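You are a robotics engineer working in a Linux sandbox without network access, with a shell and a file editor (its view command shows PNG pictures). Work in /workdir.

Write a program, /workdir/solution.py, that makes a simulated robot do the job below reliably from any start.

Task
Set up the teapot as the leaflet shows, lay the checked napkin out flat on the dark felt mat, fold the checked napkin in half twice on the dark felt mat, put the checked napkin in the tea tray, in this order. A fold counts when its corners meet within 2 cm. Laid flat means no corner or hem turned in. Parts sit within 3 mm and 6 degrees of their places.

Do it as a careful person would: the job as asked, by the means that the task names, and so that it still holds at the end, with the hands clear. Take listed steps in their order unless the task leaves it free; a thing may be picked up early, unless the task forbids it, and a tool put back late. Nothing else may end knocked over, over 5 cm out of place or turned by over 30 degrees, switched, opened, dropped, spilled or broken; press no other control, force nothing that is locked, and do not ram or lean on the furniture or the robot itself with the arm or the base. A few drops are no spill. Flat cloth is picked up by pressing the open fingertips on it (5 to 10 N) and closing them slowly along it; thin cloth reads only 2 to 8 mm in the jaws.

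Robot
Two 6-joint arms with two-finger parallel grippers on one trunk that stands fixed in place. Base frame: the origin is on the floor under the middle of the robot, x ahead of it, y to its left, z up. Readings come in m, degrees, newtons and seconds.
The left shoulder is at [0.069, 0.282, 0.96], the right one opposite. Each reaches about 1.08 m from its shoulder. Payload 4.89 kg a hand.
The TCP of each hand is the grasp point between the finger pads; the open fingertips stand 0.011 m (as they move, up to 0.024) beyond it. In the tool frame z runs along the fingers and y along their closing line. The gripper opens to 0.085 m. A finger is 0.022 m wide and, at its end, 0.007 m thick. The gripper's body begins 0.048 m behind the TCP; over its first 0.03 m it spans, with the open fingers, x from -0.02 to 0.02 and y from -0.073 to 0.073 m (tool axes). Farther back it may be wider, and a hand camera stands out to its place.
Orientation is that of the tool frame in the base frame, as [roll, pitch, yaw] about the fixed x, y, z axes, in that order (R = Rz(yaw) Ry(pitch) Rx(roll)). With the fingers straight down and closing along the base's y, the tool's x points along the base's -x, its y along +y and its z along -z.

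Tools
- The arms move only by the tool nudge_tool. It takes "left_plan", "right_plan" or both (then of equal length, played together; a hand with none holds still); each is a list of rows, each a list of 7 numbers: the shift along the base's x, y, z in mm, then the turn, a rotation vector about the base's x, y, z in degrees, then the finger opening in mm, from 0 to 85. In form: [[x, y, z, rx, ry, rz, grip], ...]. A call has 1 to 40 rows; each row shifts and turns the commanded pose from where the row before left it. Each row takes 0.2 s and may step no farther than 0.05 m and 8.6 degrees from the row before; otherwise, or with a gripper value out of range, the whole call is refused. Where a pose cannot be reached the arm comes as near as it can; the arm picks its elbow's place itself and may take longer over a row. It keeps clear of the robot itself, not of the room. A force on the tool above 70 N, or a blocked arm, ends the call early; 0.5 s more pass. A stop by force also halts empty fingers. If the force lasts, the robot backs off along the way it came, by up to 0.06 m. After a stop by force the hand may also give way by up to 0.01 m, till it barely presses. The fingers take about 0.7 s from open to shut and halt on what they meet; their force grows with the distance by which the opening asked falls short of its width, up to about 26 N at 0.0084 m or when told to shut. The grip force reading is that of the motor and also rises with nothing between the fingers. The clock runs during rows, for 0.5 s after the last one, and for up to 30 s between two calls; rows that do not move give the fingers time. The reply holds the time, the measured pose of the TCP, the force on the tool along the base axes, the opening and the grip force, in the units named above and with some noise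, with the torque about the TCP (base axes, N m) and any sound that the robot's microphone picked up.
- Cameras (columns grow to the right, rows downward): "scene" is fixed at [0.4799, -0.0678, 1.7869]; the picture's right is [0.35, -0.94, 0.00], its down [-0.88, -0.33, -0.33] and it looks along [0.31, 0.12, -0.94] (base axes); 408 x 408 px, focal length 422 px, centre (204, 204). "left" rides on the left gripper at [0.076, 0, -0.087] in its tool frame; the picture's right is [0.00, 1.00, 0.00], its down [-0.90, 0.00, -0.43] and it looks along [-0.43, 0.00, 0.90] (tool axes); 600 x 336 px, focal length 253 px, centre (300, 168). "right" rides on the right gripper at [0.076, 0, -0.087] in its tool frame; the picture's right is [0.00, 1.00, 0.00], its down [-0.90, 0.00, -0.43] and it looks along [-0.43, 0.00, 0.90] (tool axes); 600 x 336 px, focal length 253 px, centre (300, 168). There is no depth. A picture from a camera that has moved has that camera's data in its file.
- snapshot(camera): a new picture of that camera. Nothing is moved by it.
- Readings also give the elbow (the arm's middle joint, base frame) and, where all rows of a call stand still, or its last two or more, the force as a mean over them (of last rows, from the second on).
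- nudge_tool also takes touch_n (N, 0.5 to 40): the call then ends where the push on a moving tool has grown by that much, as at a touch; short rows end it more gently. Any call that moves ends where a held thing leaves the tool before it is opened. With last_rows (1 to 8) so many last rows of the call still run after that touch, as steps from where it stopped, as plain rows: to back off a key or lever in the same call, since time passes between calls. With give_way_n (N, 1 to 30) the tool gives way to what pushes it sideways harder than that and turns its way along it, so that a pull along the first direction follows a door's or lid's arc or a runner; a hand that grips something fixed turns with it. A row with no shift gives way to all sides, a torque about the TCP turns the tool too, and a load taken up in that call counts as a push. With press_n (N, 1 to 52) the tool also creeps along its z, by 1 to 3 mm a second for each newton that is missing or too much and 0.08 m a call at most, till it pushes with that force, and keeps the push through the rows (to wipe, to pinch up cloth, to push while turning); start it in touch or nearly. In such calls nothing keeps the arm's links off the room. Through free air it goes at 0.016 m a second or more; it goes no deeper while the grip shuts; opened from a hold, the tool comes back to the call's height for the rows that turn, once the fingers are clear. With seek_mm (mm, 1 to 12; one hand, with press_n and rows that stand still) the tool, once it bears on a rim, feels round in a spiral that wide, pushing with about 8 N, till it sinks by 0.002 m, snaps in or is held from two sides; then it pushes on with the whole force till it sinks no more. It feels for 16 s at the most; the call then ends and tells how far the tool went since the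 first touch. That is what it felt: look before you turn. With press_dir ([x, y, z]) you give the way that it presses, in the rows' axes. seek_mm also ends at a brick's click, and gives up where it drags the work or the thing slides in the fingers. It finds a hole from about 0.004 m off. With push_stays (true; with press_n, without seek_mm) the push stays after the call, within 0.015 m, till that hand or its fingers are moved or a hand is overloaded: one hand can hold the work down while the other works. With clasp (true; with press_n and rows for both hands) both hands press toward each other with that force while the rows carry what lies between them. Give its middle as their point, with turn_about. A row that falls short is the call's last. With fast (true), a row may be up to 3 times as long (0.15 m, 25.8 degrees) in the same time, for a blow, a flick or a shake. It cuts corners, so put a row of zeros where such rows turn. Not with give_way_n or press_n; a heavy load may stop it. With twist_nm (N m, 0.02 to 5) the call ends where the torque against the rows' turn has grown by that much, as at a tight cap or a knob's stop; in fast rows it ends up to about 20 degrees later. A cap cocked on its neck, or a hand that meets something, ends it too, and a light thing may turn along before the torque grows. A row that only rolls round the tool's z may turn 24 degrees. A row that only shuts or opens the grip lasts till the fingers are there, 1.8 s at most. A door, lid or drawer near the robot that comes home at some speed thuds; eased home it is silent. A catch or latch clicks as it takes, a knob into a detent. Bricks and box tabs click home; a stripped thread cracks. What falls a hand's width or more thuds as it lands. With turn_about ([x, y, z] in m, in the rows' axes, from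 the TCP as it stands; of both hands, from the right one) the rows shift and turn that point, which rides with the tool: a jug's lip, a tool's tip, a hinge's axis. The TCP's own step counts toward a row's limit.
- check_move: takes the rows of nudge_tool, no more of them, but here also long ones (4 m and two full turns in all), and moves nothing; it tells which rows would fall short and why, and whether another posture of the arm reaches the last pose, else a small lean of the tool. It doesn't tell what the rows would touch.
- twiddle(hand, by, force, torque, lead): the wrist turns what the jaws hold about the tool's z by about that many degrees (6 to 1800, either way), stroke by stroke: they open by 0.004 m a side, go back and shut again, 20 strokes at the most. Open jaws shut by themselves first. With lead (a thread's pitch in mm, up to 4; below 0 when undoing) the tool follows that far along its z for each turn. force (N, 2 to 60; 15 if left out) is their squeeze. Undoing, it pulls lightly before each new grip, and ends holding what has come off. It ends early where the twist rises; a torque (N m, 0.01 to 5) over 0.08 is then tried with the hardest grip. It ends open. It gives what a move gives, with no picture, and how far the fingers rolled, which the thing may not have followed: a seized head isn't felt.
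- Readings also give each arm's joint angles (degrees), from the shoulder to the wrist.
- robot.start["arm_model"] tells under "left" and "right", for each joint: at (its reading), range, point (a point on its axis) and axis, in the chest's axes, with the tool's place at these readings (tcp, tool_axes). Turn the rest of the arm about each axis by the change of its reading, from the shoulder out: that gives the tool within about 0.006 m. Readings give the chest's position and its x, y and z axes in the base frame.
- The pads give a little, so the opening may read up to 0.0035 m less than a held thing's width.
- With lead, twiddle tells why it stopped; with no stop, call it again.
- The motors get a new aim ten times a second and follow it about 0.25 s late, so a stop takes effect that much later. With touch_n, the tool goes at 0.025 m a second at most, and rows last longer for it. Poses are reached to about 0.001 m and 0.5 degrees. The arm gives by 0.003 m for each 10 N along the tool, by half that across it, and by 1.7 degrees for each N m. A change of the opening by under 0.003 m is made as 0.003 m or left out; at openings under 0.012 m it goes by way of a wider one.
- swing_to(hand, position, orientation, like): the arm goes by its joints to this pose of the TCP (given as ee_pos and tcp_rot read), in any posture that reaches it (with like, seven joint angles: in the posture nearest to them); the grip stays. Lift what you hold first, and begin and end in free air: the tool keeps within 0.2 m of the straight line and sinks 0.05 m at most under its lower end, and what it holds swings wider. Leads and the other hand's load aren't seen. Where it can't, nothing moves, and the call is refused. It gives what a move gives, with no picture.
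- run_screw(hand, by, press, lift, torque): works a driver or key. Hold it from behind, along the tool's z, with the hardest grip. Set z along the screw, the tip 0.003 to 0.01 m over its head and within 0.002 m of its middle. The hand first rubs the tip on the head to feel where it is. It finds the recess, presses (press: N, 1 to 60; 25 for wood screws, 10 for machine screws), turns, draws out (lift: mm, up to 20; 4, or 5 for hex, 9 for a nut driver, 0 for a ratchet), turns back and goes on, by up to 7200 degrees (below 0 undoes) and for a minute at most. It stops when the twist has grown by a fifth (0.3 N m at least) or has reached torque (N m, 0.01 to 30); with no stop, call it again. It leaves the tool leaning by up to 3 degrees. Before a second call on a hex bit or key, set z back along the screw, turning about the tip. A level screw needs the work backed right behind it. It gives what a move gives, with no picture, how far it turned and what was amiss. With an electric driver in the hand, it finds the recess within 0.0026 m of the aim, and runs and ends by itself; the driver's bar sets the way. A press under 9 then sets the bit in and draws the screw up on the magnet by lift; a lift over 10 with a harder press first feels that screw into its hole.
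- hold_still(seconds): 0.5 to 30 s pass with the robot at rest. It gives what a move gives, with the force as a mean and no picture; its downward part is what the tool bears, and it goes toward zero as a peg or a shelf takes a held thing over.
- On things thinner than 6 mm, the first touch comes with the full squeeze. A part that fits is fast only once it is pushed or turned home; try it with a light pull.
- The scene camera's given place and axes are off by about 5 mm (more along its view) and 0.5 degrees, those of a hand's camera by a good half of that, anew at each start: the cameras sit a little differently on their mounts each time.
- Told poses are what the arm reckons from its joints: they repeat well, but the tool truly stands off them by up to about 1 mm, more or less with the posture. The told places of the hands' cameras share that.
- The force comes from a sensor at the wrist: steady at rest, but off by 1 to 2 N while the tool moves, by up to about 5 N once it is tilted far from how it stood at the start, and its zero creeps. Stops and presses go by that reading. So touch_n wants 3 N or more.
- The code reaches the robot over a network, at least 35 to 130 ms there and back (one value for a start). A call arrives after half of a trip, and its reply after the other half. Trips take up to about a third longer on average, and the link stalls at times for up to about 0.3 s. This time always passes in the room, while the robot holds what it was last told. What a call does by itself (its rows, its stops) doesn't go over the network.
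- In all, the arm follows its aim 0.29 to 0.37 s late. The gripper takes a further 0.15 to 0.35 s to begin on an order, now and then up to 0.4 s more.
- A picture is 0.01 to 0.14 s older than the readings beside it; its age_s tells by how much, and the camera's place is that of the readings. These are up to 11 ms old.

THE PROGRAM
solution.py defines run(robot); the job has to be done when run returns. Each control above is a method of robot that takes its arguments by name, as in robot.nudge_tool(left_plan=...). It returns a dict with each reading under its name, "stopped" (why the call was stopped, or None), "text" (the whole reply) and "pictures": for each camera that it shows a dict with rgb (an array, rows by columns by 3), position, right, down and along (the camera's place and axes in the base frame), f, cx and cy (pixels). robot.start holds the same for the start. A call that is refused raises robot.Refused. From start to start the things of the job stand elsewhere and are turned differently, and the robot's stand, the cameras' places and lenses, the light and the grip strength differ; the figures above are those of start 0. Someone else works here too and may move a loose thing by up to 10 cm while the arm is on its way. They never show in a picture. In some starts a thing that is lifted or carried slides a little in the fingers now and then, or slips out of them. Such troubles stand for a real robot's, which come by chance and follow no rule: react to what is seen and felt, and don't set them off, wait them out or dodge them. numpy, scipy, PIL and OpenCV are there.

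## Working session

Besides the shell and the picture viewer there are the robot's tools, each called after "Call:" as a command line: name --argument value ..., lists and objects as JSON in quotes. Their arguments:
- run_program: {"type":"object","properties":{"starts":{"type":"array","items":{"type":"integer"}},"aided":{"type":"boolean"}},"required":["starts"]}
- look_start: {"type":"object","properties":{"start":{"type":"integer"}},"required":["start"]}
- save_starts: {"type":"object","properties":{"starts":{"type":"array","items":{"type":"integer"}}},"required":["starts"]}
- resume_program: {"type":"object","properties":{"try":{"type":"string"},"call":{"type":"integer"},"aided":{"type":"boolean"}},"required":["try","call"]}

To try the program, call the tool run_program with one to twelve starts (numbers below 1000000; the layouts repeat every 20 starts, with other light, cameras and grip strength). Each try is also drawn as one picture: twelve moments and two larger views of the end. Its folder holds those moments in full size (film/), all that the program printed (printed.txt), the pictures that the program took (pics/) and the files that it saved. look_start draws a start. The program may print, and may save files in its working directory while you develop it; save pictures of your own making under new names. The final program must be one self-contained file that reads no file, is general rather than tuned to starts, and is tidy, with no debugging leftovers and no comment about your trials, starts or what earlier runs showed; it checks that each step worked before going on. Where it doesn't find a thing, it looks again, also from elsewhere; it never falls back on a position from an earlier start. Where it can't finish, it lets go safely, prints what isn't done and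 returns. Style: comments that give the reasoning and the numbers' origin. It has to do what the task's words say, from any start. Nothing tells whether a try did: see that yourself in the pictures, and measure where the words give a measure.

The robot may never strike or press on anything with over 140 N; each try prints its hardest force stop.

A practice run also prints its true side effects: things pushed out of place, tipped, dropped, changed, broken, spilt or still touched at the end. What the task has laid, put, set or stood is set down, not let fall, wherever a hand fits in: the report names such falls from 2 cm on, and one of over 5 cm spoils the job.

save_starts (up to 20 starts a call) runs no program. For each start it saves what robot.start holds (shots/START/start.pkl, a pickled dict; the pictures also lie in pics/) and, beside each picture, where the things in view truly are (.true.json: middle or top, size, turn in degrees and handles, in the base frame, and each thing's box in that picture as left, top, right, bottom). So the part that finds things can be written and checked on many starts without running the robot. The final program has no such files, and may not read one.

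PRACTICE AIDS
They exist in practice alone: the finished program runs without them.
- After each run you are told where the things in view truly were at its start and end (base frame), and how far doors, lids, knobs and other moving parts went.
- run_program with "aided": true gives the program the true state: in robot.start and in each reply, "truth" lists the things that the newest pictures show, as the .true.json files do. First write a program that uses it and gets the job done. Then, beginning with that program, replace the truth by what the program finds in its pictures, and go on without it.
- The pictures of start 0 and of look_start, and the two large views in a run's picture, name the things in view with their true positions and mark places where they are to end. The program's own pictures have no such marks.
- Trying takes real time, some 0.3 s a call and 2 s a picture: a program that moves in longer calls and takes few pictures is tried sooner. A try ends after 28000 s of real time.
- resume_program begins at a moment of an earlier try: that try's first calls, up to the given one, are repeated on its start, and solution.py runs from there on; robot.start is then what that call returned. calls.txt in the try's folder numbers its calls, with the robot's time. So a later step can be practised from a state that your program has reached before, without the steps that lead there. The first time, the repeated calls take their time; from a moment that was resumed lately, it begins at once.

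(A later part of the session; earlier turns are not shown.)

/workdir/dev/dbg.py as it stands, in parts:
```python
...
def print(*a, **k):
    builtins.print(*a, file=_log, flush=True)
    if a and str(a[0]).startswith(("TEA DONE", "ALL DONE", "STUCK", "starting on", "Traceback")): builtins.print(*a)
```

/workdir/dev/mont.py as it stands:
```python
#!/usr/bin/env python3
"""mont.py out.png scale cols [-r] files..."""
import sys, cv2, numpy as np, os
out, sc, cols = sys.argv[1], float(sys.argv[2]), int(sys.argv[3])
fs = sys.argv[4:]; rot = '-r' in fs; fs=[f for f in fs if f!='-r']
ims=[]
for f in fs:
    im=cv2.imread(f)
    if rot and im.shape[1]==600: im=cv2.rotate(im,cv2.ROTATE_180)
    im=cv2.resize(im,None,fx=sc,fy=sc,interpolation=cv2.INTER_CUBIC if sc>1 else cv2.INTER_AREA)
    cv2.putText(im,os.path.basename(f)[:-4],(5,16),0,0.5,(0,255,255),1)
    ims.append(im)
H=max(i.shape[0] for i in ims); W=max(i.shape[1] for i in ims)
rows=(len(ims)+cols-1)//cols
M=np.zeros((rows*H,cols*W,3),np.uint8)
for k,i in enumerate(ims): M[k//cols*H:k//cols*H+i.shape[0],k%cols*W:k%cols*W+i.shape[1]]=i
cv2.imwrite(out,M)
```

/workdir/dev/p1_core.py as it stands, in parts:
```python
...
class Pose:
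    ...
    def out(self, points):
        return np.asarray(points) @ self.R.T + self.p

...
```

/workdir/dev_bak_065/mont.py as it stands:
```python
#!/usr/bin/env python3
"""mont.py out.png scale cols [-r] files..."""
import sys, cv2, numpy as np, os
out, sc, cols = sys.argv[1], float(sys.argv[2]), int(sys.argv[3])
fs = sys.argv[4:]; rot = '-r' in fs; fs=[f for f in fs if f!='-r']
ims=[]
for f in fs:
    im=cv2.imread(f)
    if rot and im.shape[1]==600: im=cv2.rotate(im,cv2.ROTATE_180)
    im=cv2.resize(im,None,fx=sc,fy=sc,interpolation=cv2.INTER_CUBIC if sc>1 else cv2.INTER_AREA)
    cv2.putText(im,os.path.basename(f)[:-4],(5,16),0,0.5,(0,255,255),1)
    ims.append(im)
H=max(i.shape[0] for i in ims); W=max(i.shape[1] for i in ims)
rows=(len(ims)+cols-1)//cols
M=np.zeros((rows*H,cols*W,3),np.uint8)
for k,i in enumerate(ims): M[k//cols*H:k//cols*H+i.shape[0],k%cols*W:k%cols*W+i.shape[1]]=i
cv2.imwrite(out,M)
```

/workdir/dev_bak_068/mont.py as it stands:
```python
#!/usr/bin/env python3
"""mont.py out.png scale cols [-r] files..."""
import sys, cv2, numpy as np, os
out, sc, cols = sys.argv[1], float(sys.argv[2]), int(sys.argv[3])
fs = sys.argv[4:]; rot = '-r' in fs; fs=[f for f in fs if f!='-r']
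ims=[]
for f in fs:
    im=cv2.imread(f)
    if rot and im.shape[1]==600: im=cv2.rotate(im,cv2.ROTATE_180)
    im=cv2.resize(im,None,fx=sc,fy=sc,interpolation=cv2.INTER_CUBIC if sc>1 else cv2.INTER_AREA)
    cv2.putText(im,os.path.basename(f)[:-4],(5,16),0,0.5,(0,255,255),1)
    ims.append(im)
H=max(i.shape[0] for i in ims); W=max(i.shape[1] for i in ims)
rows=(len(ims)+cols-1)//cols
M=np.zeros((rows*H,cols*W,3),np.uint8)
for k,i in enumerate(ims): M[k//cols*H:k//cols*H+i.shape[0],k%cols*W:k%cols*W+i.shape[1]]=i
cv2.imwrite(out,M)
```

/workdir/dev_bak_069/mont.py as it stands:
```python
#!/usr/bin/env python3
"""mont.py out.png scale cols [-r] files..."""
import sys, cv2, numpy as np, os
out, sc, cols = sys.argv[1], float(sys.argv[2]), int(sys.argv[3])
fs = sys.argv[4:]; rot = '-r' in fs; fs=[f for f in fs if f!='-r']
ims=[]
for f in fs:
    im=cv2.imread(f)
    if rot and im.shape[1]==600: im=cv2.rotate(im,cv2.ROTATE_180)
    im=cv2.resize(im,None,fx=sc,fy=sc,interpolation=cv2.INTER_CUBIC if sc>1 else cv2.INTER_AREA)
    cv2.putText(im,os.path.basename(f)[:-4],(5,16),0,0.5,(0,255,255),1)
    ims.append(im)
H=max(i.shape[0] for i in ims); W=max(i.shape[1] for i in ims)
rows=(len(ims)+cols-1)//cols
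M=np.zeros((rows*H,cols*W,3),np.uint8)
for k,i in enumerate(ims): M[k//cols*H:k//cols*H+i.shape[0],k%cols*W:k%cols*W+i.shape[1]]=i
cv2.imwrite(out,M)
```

View /workdir/v/a.png

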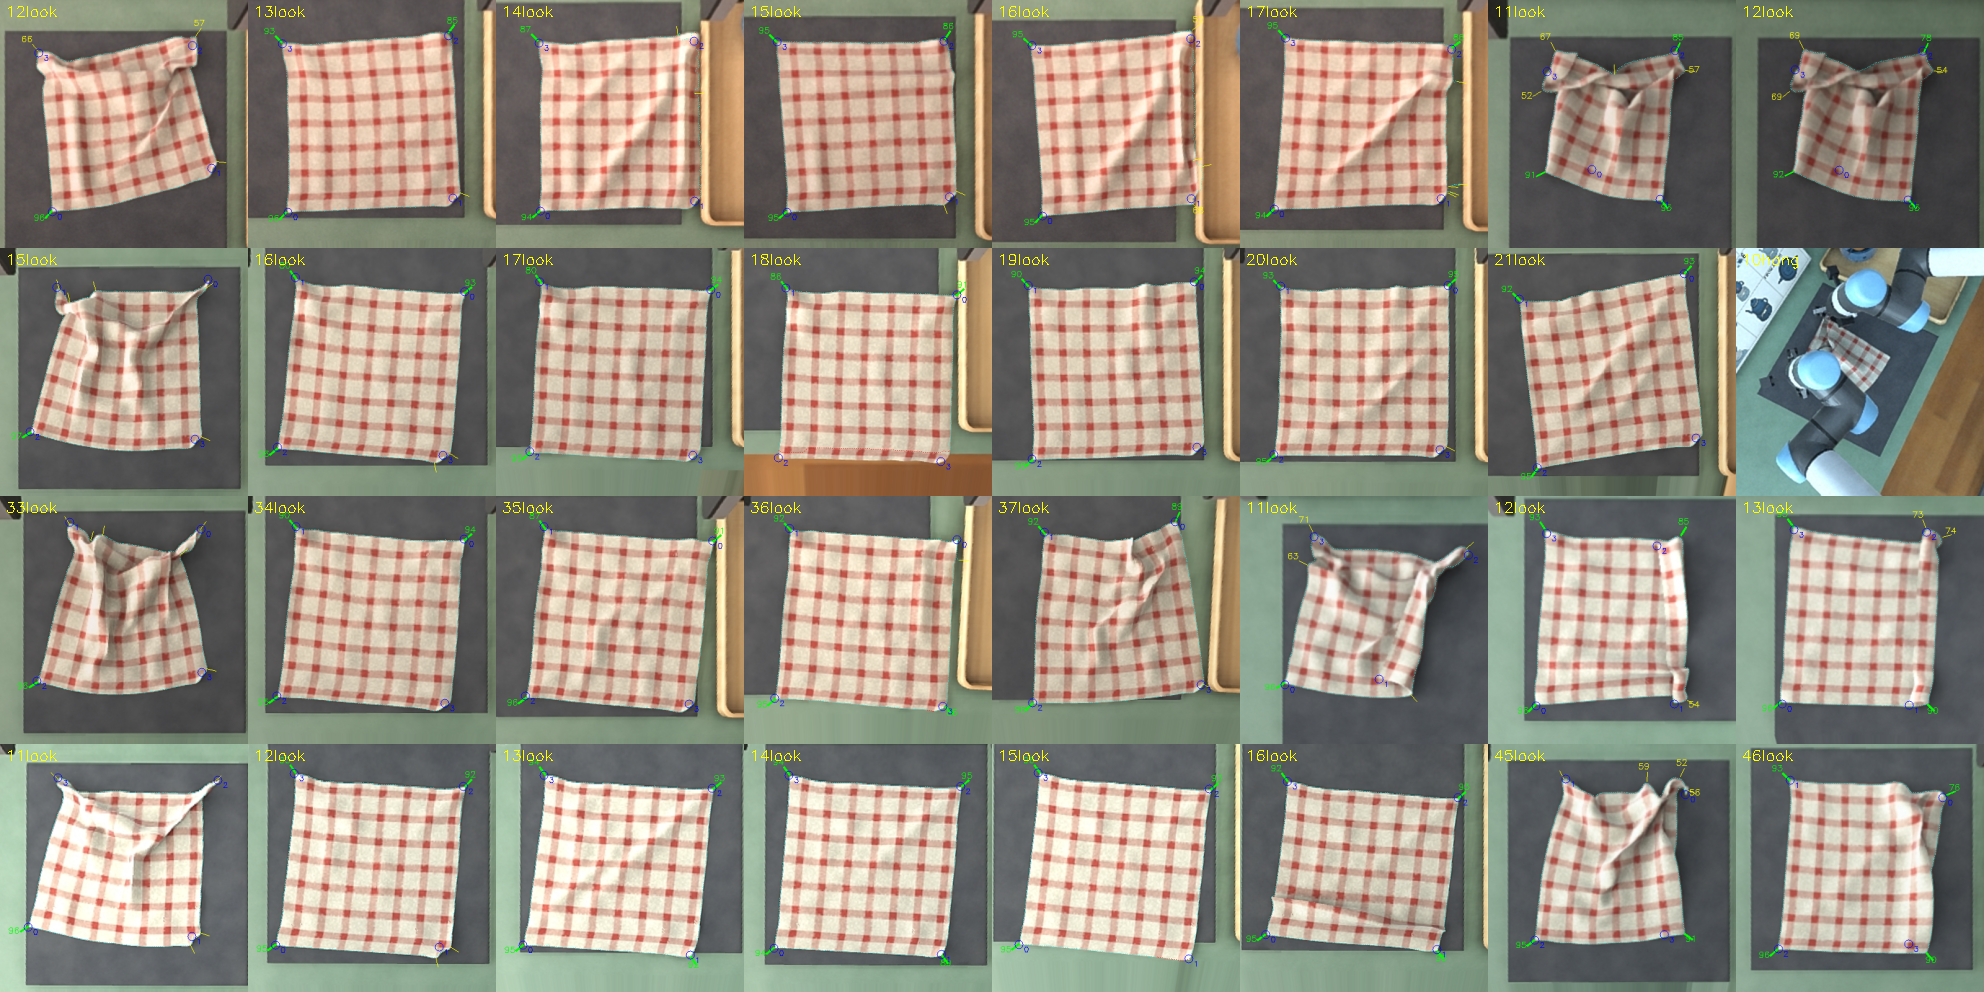

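```bash
cd /workdir/dev; cat > tri.py <<'EOF'
import re,ast,glob,sys,numpy as np
for f in sorted(sum([glob.glob(f'/workdir/runs/{r}_*/log.txt') for r in sys.argv[1:]],[])):
    L=open(f).read().split('\n'); ev=[]
    for l in L:
        m=re.match(r'(\d+)(\w+) t ([\d.]+) .*?K (\[\[.*?\]\])( tips (\[\[.*?\]\]))?',l)
        if m: ev.append((m[2],int(m[1]),np.array(ast.literal_eval(m[4])),np.array(ast.literal_eval(m[6])) if m[6] else None))
        elif l.startswith('flat?'): ev.append(('flat',re.findall(r'\[.*?\]',l)[1],0,0))
    for i,e in enumerate(ev):
        if e[0]=='hang' and e[3][:,2].mean()>950 and e[3][:,0].mean()>900 and i+2<len(ev):
            K,T=e[2],e[3]; lo=np.argsort(K[:,2])[:2]; lo=lo[np.argsort(K[lo,0])]
            K2=ev[i+1][2]; T2=ev[i+1][3]
            if T2 is None: continue
            b=[x[1] for x in ev[i+2:i+12] if x[0]=='flat'][:1]
            print(f.split('/')[-2].replace('_start','/'),e[1],'ids',lo,'span',int(abs(T[0,1]-T[1,1])),'hang',(T[:,2].mean()-K[lo,2]).round(),'ahead',(K[lo,0]-T[:,0].mean()).round(),'| laid reach',(K2[lo,0]-T2[:,0].mean()).round(),'z',K2[lo,2],b)
EOF
python tri.py 069 071
```

```text
069/0 5 ids [1 3] span 313 hang [162. 169.] ahead [-37. -20.] | laid reach [154. 180.] z [744 744] ['[1, 12, 0, 0]']
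069/0 32 ids [1 3] span 231 hang [124.  52.] ahead [-16.  22.] | laid reach [88. 65.] z [763 754] []
069/10 5 ids [1 3] span 313 hang [178. 180.] ahead [-22.   4.] | laid reach [176. 178.] z [744 744] ['[0, 1, 0, 0]']
069/11 5 ids [1 3] span 313 hang [164. 172.] ahead [-33. -10.] | laid reach [145. 176.] z [743 751] ['[0, 13, 0, 0]']
069/14 5 ids [1 3] span 313 hang [143. 187.] ahead [-8. 14.] | laid reach [116. 181.] z [743 747] ['[1, 13, 0, 0]']
069/16 5 ids [3 1] span 306 hang [141. 155.] ahead [10. 22.] | laid reach [137. 166.] z [744 748] []
069/16 17 ids [0 2] span 300 hang [162. 158.] ahead [-5.  8.] | laid reach [159. 171.] z [744 746] ['[0, 4, 0, 7]']
069/17 5 ids [1 3] span 305 hang [177. 178.] ahead [-28.  -4.] | laid reach [154. 176.] z [744 753] ['[0, 13, 0, 0]']
069/18 5 ids [1 3] span 313 hang [152. 170.] ahead [-44. -11.] | laid reach [134. 174.] z [743 752] ['[1, 11, 0, 0]']
069/18 40 ids [2 3] span 216 hang [ 46. 185.] ahead [-16.  60.] | laid reach [ -2. 178.] z [744 744] ['[10, 4, 1, 0]']
069/19 5 ids [1 3] span 313 hang [155. 163.] ahead [-36. -19.] | laid reach [147. 175.] z [743 751] ['[1, 10, 0, 0]']
069/19 24 ids [0 2] span 285 hang [162. 157.] ahead [-23.   7.] | laid reach [174. 172.] z [744 744] ['[3, 0, 0, 0]']
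069/3 5 ids [1 3] span 297 hang [182. 170.] ahead [-16.  20.] | laid reach [183. 162.] z [744 769] ['[4, 8, 14, 0]']
069/3 21 ids [0 2] span 293 hang [158. 162.] ahead [10. 20.] | laid reach [165. 159.] z [744 744] ['[3, 2, 0, 1]']
069/3 34 ids [1 3] span 312 hang [143. 146.] ahead [-50.  -4.] | laid reach [135. 157.] z [748 756] ['[1, 1, 17, 0]']
069/5 5 ids [3 1] span 313 hang [142. 148.] ahead [-22.  12.] | laid reach [135. 149.] z [744 749] ['[3, 6, 0, 0]']
069/7 5 ids [1 3] span 273 hang [166. 138.] ahead [-35.  22.] | laid reach [168. 141.] z [744 760] ['[0, 0, 0, 32]']
071/0 5 ids [1 3] span 313 hang [168. 168.] ahead [-26.  -1.] | laid reach [152. 174.] z [743 751] ['[0, 13, 0, 0]']
071/21 5 ids [1 3] span 274 hang [165. 150.] ahead [-42. -20.] | laid reach [136. 152.] z [743 744] ['[3, 12, 0, 0]']
071/21 26 ids [1 3] span 283 hang [169. 143.] ahead [-16. -14.] | laid reach [165. 131.] z [750 744] ['[1, 0, 0, 0]']
071/22 5 ids [3 1] span 285 hang [184. 139.] ahead [-23. -16.] | laid reach [192. 111.] z [748 744] ['[1, 11, 0, 8]']
071/22 22 ids [1 3] span 313 hang [159. 161.] ahead [-14.  -0.] | laid reach [144. 164.] z [744 744] ['[0, 11, 0, 0]']
071/22 43 ids [3 1] span 287 hang [148. 150.] ahead [ 0. 25.] | laid reach [146. 158.] z [744 761] []
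071/23 5 ids [1 3] span 315 hang [176. 170.] ahead [-23.  -9.] | laid reach [174. 174.] z [744 746] ['[2, 2, 0, 0]']
071/23 36 ids [3 1] span 288 hang [168. 162.] ahead [-39. -27.] | laid reach [154. 168.] z [743 744] ['[7, 12, 0, 0]']
071/24 8 ids [3 1] span 286 hang [156. 170.] ahead [-24.  14.] | laid reach [137. 177.] z [743 755] ['[3, 11, 0, 0]']
071/24 26 ids [3 1] span 312 hang [152. 158.] ahead [-18.  37.] | laid reach [132. 164.] z [743 751] ['[2, 11, 0, 0]']
071/24 42 ids [3 1] span 314 hang [171. 168.] ahead [13. 36.] | laid reach [172. 168.] z [744 761] ['[3, 5, 1, 0]']
071/26 5 ids [1 3] span 314 hang [162. 170.] ahead [-24.  -4.] | laid reach [143. 176.] z [743 746] ['[0, 12, 0, 0]']
071/26 21 ids [1 3] span 313 hang [166. 164.] ahead [-24.  12.] | laid reach [150. 164.] z [744 758] ['[0, 13, 1, 0]']
071/27 5 ids [1 3] span 300 hang [166. 164.] ahead [-43. -15.] | laid reach [136. 158.] z [743 750] ['[1, 14, 4, 0]']
071/29 5 ids [3 1] span 313 hang [174. 166.] ahead [22. 36.] | laid reach [172. 170.] z [746 750] ['[2, 1, 0, 0]']
071/32 5 ids [1 3] span 313 hang [179. 160.] ahead [-36.  -6.] | laid reach [183. 157.] z [744 753] ['[0, 1, 0, 0]']
071/32 28 ids [3 1] span 287 hang [164. 160.] ahead [-25. -20.] | laid reach [163. 164.] z [749 744] ['[1, 0, 0, 0]']
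071/32 51 ids [1 3] span 285 hang [170. 169.] ahead [-30.   6.] | laid reach [171. 176.] z [744 746] ['[3, 0, 0, 0]']
071/33 5 ids [3 1] span 291 hang [155. 148.] ahead [-11.  -7.] | laid reach [150. 144.] z [744 745] ['[2, 1, 0, 0]']
071/33 39 ids [1 3] span 254 hang [138. 173.] ahead [-16. -10.] | laid reach [152. 174.] z [745 750] ['[2, 1, 0, 0]']
071/33 52 ids [1 3] span 303 hang [100. 116.] ahead [-3.  8.] | laid reach [ 84. 104.] z [745 761] []
071/35 5 ids [1 3] span 298 hang [100. 136.] ahead [-55. -24.] | laid reach [ 88. 172.] z [744 757] ['[1, 3, 0, 0]']
071/35 18 ids [1 3] span 306 hang [182. 104.] ahead [-16.  18.] | laid reach [185. 107.] z [744 756] ['[13, 0, 0, 58]']
071/35 48 ids [3 1] span 288 hang [168. 166.] ahead [-22. -14.] | laid reach [173. 162.] z [744 744] ['[7, 0, 0, 0]']
071/8 5 ids [1 3] span 296 hang [ 54. 160.] ahead [-0.  6.] | laid reach [ 83. 167.] z [744 759] []
071/8 17 ids [2 0] span 290 hang [158. 150.] ahead [-8.  6.] | laid reach [154. 174.] z [744 744] ['[0, 1, 0, 0]']
071/8 42 ids [1 3] span 288 hang [160.  62.] ahead [12. 22.] | laid reach [158.  66.] z [765 756] []
071/8 53 ids [1 3] span 314 hang [156.  72.] ahead [19. 40.] | laid reach [178.  90.] z [752 761] []
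```

```bash
cd /workdir/runs; python ../dev/mont.py /workdir/v/a.png 0.62 8 071_start21/{44look,45nip,46look,47nip,48look,49nip,50look,51nip}.png 071_start23/{23look,24nip,25look,26nip,27look,28nip,29look,30nip}.png 071_start33/{26look,27nip,28look,29nip}.png 071_start35/{35look,36nip,37look,38nip}.png 071_start0/{24look,25nip,26stow}.png 071_start27/{23look,24nip,25stow}.png 071_start29/{23nip,24stow}.png && echo ok
```

```text
ok
```

View /workdir/v/a.png

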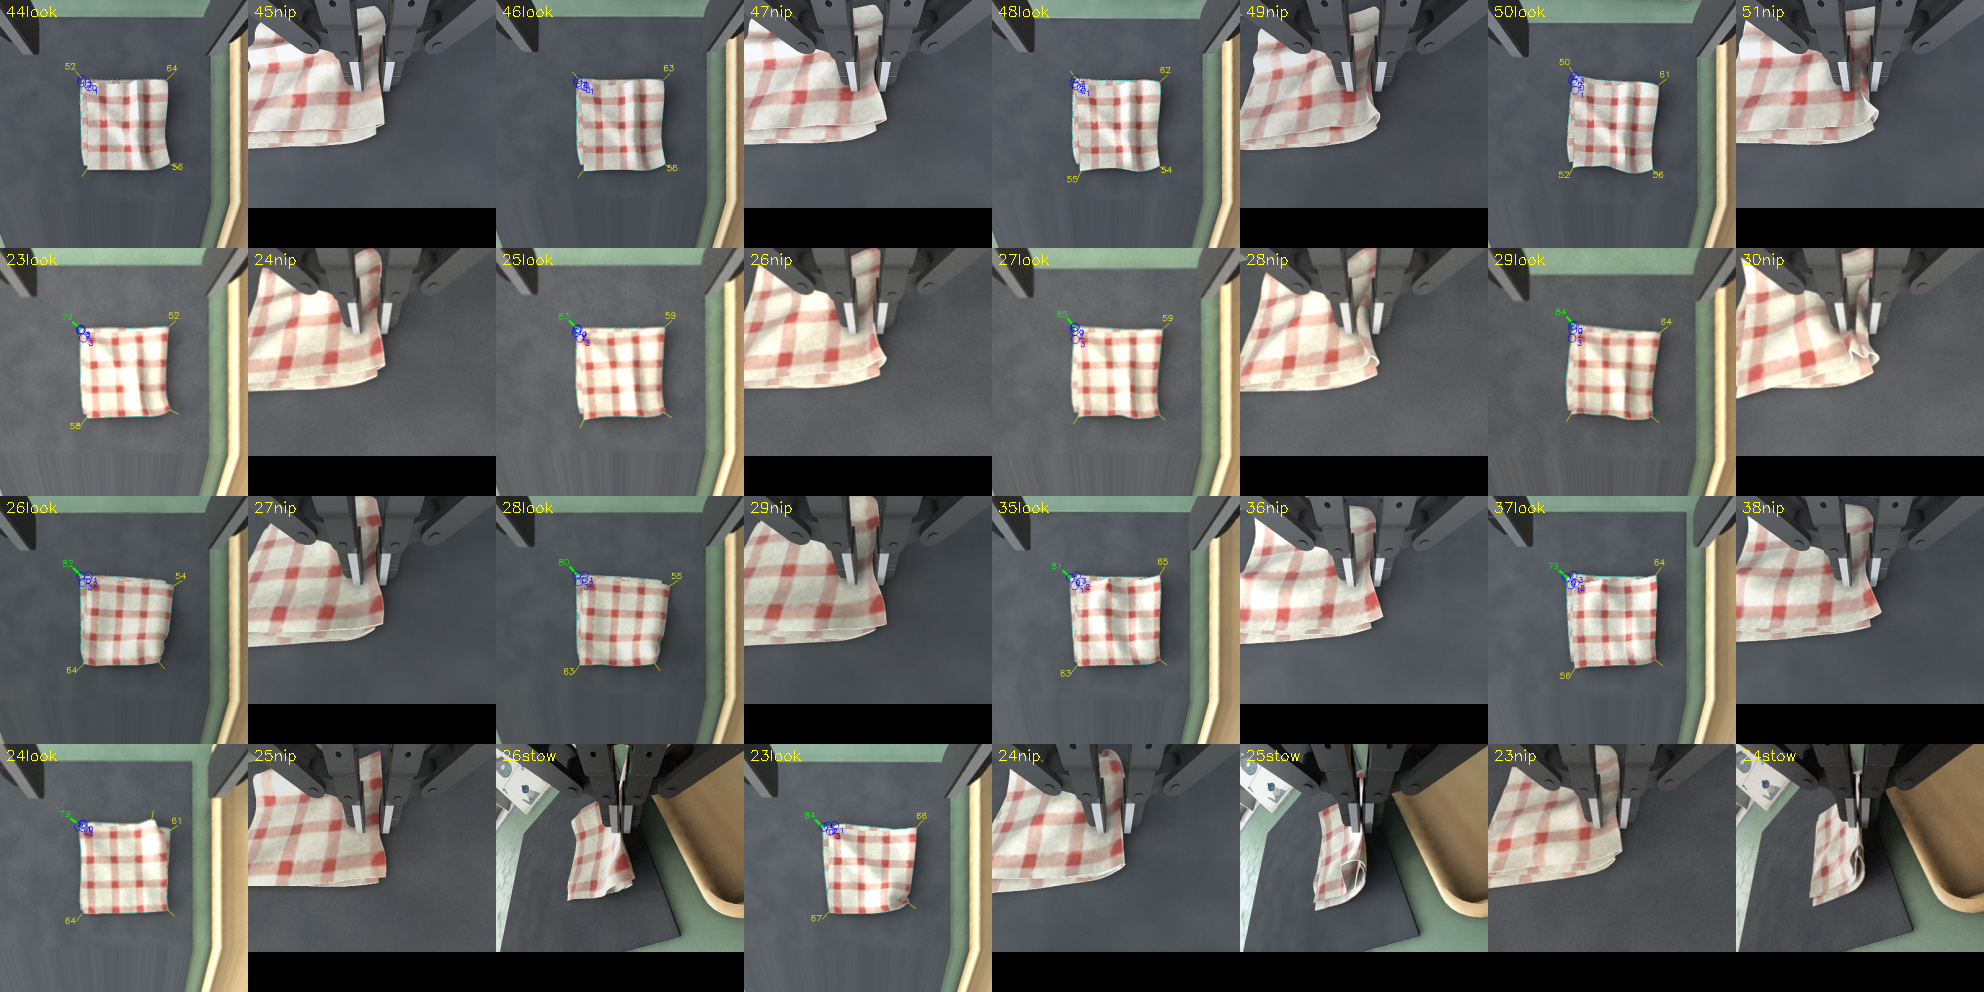

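```bash
cd /workdir/dev; cat > f2.py <<'EOF'
import re,ast,glob,sys,numpy as np,cv2,os
ims=[]
for f in sorted(sum([glob.glob(f'/workdir/runs/{r}_*/log.txt') for r in sys.argv[1:]],[])):
    L=open(f).read().split('\n'); last=None; edge=None;Kf=None;K=None
    for i,l in enumerate(L):
        m=re.match(r'(\d+)(\w+) t ([\d.]+) .*?K (\[\[.*?\]\])( tips (\[\[.*?\]\]))?',l)
        if l.startswith('edge left'): edge=l[10:]
        if l.startswith('shut'): w=re.findall(r"'(\w+)', ([\d.]+), ([\d.]+)",l)
        if not m: continue
        K=np.array(ast.literal_eval(m[4]),float)
        if m[2]=='close': Kc=K
        if m[2]=='look': Kf=K
        if m[2] in('f2','f2no'):
            T=np.array(ast.literal_eval(m[6]),float); a=T[0]-T[1]; a[2]=0; a/=np.linalg.norm(a); b=np.array([-a[1],a[0],0])
            # which are lower: unmoved by the draw-back
            o=np.argsort(Kc@b); out=[]
            for pair in (o[:2],o[2:]):
                mv=(Kc-Kf)[pair]@a; top,low=pair[np.argsort(mv)]
                out.append((int((Kf[low]-Kf[top])@a),int((Kc[low]-Kc[top])@a),int((K[low]-Kc[low])@b),int((K[top]-Kc[top])@b)))
            res=''
            for l2 in L[i:i+8]:
                if l2.startswith('folded?'): res=l2[8:24]
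            name=f.split('/')[-2].replace('_start','/')
            print(name,m[1],m[2],'(prot0,prot,dlow,dtop)',out,'edge',edge[:22],w[::-1][0][1:],res)
            im=cv2.imread(os.path.dirname(f)+f'/{m[1]}{m[2]}.png')[40:220]; cv2.putText(im,name+' '+m[1]+' w'+w[::-1][0][1]+' '+res[1:6],(5,172),0,0.6,(0,255,255),1); ims.append(im)
c=5; M=np.zeros((180*((len(ims)+c-1)//c),400*c,3),np.uint8)
for k,im in enumerate(ims): M[k//c*180:k//c*180+180,k%c*400:k%c*400+400]=im
cv2.imwrite('/workdir/v/a.png',M)
EOF
python f2.py 069 071
```

```text
069/0 19 f2no (prot0,prot,dlow,dtop) [(-17, -13, 12, 8), (0, 1, -10, -15)] edge [4.8293 5.5924 6.8461] ('0.7', '25.7') 
069/0 23 f2 (prot0,prot,dlow,dtop) [(-18, -15, 6, 4), (0, 2, -11, -12)] edge [13.0006 14.5838 15.53 ('2.4', '5.0') [0.1803 0.1812] 
069/10 18 f2 (prot0,prot,dlow,dtop) [(0, 0, 16, 16), (0, 3, -17, -15)] edge [2.2028 2.4812 2.7725] ('2.5', '34.7') [0.1435 0.1488] 
069/11 19 f2no (prot0,prot,dlow,dtop) [(1, 3, 11, 15), (1, 2, -17, -17)] edge [1.6193 2.5367 2.8864] ('2.4', '29.7') 
069/11 23 f2 (prot0,prot,dlow,dtop) [(1, 2, 10, 10), (1, 7, -12, -8)] edge [6.2146 6.7543 7.3716] ('2.8', '29.9') [0.1423 0.1463] 
069/14 20 f2no (prot0,prot,dlow,dtop) [(1, 4, 13, 13), (0, 2, -16, -18)] edge [4.3737 5.2739 5.8741] ('1.6', '21.5') 
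069/14 24 f2 (prot0,prot,dlow,dtop) [(1, 4, 20, 22), (0, 6, -14, -13)] edge [12.9283 13.8514 15.82 ('5.2', '2.6') [0.1429 0.1444] 
069/16 30 f2 (prot0,prot,dlow,dtop) [(1, 2, 15, 14), (0, 5, -16, -12)] edge [5.722  6.0511 6.4379] ('5.0', '3.7') [0.1433 0.1448] 
069/17 21 f2 (prot0,prot,dlow,dtop) [(1, 3, 12, 12), (0, 2, -20, -19)] edge [1.0893 1.4908 2.4814] ('2.8', '33.9') [0.1417 0.149 ] 
069/18 19 f2no (prot0,prot,dlow,dtop) [(-17, -16, 10, 13), (0, 0, -17, -15)] edge [3.0686 3.5484 4.0029] ('2.1', '8.8') 
069/18 23 f2no (prot0,prot,dlow,dtop) [(-17, -14, 10, 9), (0, 3, -7, -21)] edge [4.7644 6.0963 8.2311] ('2.9', '40.8') 
069/18 27 f2 (prot0,prot,dlow,dtop) [(-17, -15, 11, 18), (0, 0, -8, -17)] edge [5.8481 6.7251 7.3751] ('2.9', '41.0') [0.1432 0.1569] 
069/5 18 f2 (prot0,prot,dlow,dtop) [(-8, -6, 12, 12), (1, 3, -17, -15)] edge [2.0396 2.6588 3.0024] ('3.5', '5.0') [0.144 0.146] 0.
069/7 22 f2no (prot0,prot,dlow,dtop) [(0, 1, 17, 14), (19, 21, -12, -16)] edge [4.6337 5.9502 7.6138] ('2.3', '8.9') 
069/7 26 f2 (prot0,prot,dlow,dtop) [(0, 3, 12, 12), (19, 21, -11, -23)] edge [3.9104 5.898  8.6159] ('2.8', '23.1') [0.1436 0.1487] 
071/0 21 f2 (prot0,prot,dlow,dtop) [(4, 6, 8, 7), (1, 2, -14, -17)] edge [5.413  5.7854 7.1607] ('5.1', '2.2') [0.1472 0.1503] 
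071/21 18 f2 (prot0,prot,dlow,dtop) [(0, 2, 3, 13), (0, 1, -4, -12)] edge [4.3867 6.4778 6.9651] ('2.0', '27.0') [0.1824 0.1899] 
071/21 41 f2 (prot0,prot,dlow,dtop) [(0, 2, 14, 15), (4, 7, -15, -15)] edge [1.808  2.6164 3.0664] ('2.4', '37.0') [0.1426 0.1489] 
071/23 20 f2 (prot0,prot,dlow,dtop) [(1, 2, 15, 12), (-4, -3, -16, -15)] edge [3.0165 3.3241 4.4481] ('2.3', '39.0') [0.1444 0.1484] 
071/23 50 f2 (prot0,prot,dlow,dtop) [(1, 2, 12, 10), (1, 3, -17, -17)] edge [1.6634 2.3039 3.8971] ('3.2', '38.8') [0.1423 0.1476] 
071/26 35 f2 (prot0,prot,dlow,dtop) [(2, 4, 10, 15), (2, 3, -18, -16)] edge [2.2782 2.6138 2.8097] ('2.4', '35.6') [0.1485 0.1499] 
071/27 20 f2 (prot0,prot,dlow,dtop) [(3, 6, 10, 14), (2, 4, -17, -18)] edge [3.578  3.9473 5.554 ] ('3.2', '8.7') [0.1448 0.1512] 
071/29 19 f2 (prot0,prot,dlow,dtop) [(0, 3, 16, 14), (-1, 0, -17, -17)] edge [6.5816 7.0716 7.8173] ('2.0', '34.9') [0.1474 0.1515] 
071/32 20 f2 (prot0,prot,dlow,dtop) [(0, 1, 4, 11), (2, 3, -11, -15)] edge [6.6209 6.8828 7.3144] ('1.9', '28.7') [0.1781 0.1835] 
071/32 43 f2 (prot0,prot,dlow,dtop) [(2, 5, 3, 11), (1, 2, -5, -15)] edge [4.8365 5.5632 6.5074] ('1.9', '28.7') [0.1876 0.1926] 
071/33 23 f2 (prot0,prot,dlow,dtop) [(0, 4, 11, 11), (1, 2, -18, -18)] edge [4.0071 4.77   6.2475] ('2.8', '27.1') [0.1466 0.1505] 
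071/35 32 f2 (prot0,prot,dlow,dtop) [(5, 9, 12, 12), (1, 3, -19, -18)] edge [3.0998 3.5064 3.8691] ('2.3', '26.4') [0.1462 0.151 ] 
071/8 31 f2 (prot0,prot,dlow,dtop) [(0, 3, 14, 14), (0, 3, -14, -13)] edge [2.9765 3.4832 3.6648] ('7.5', '2.2') [0.1704 0.175 ] 
```

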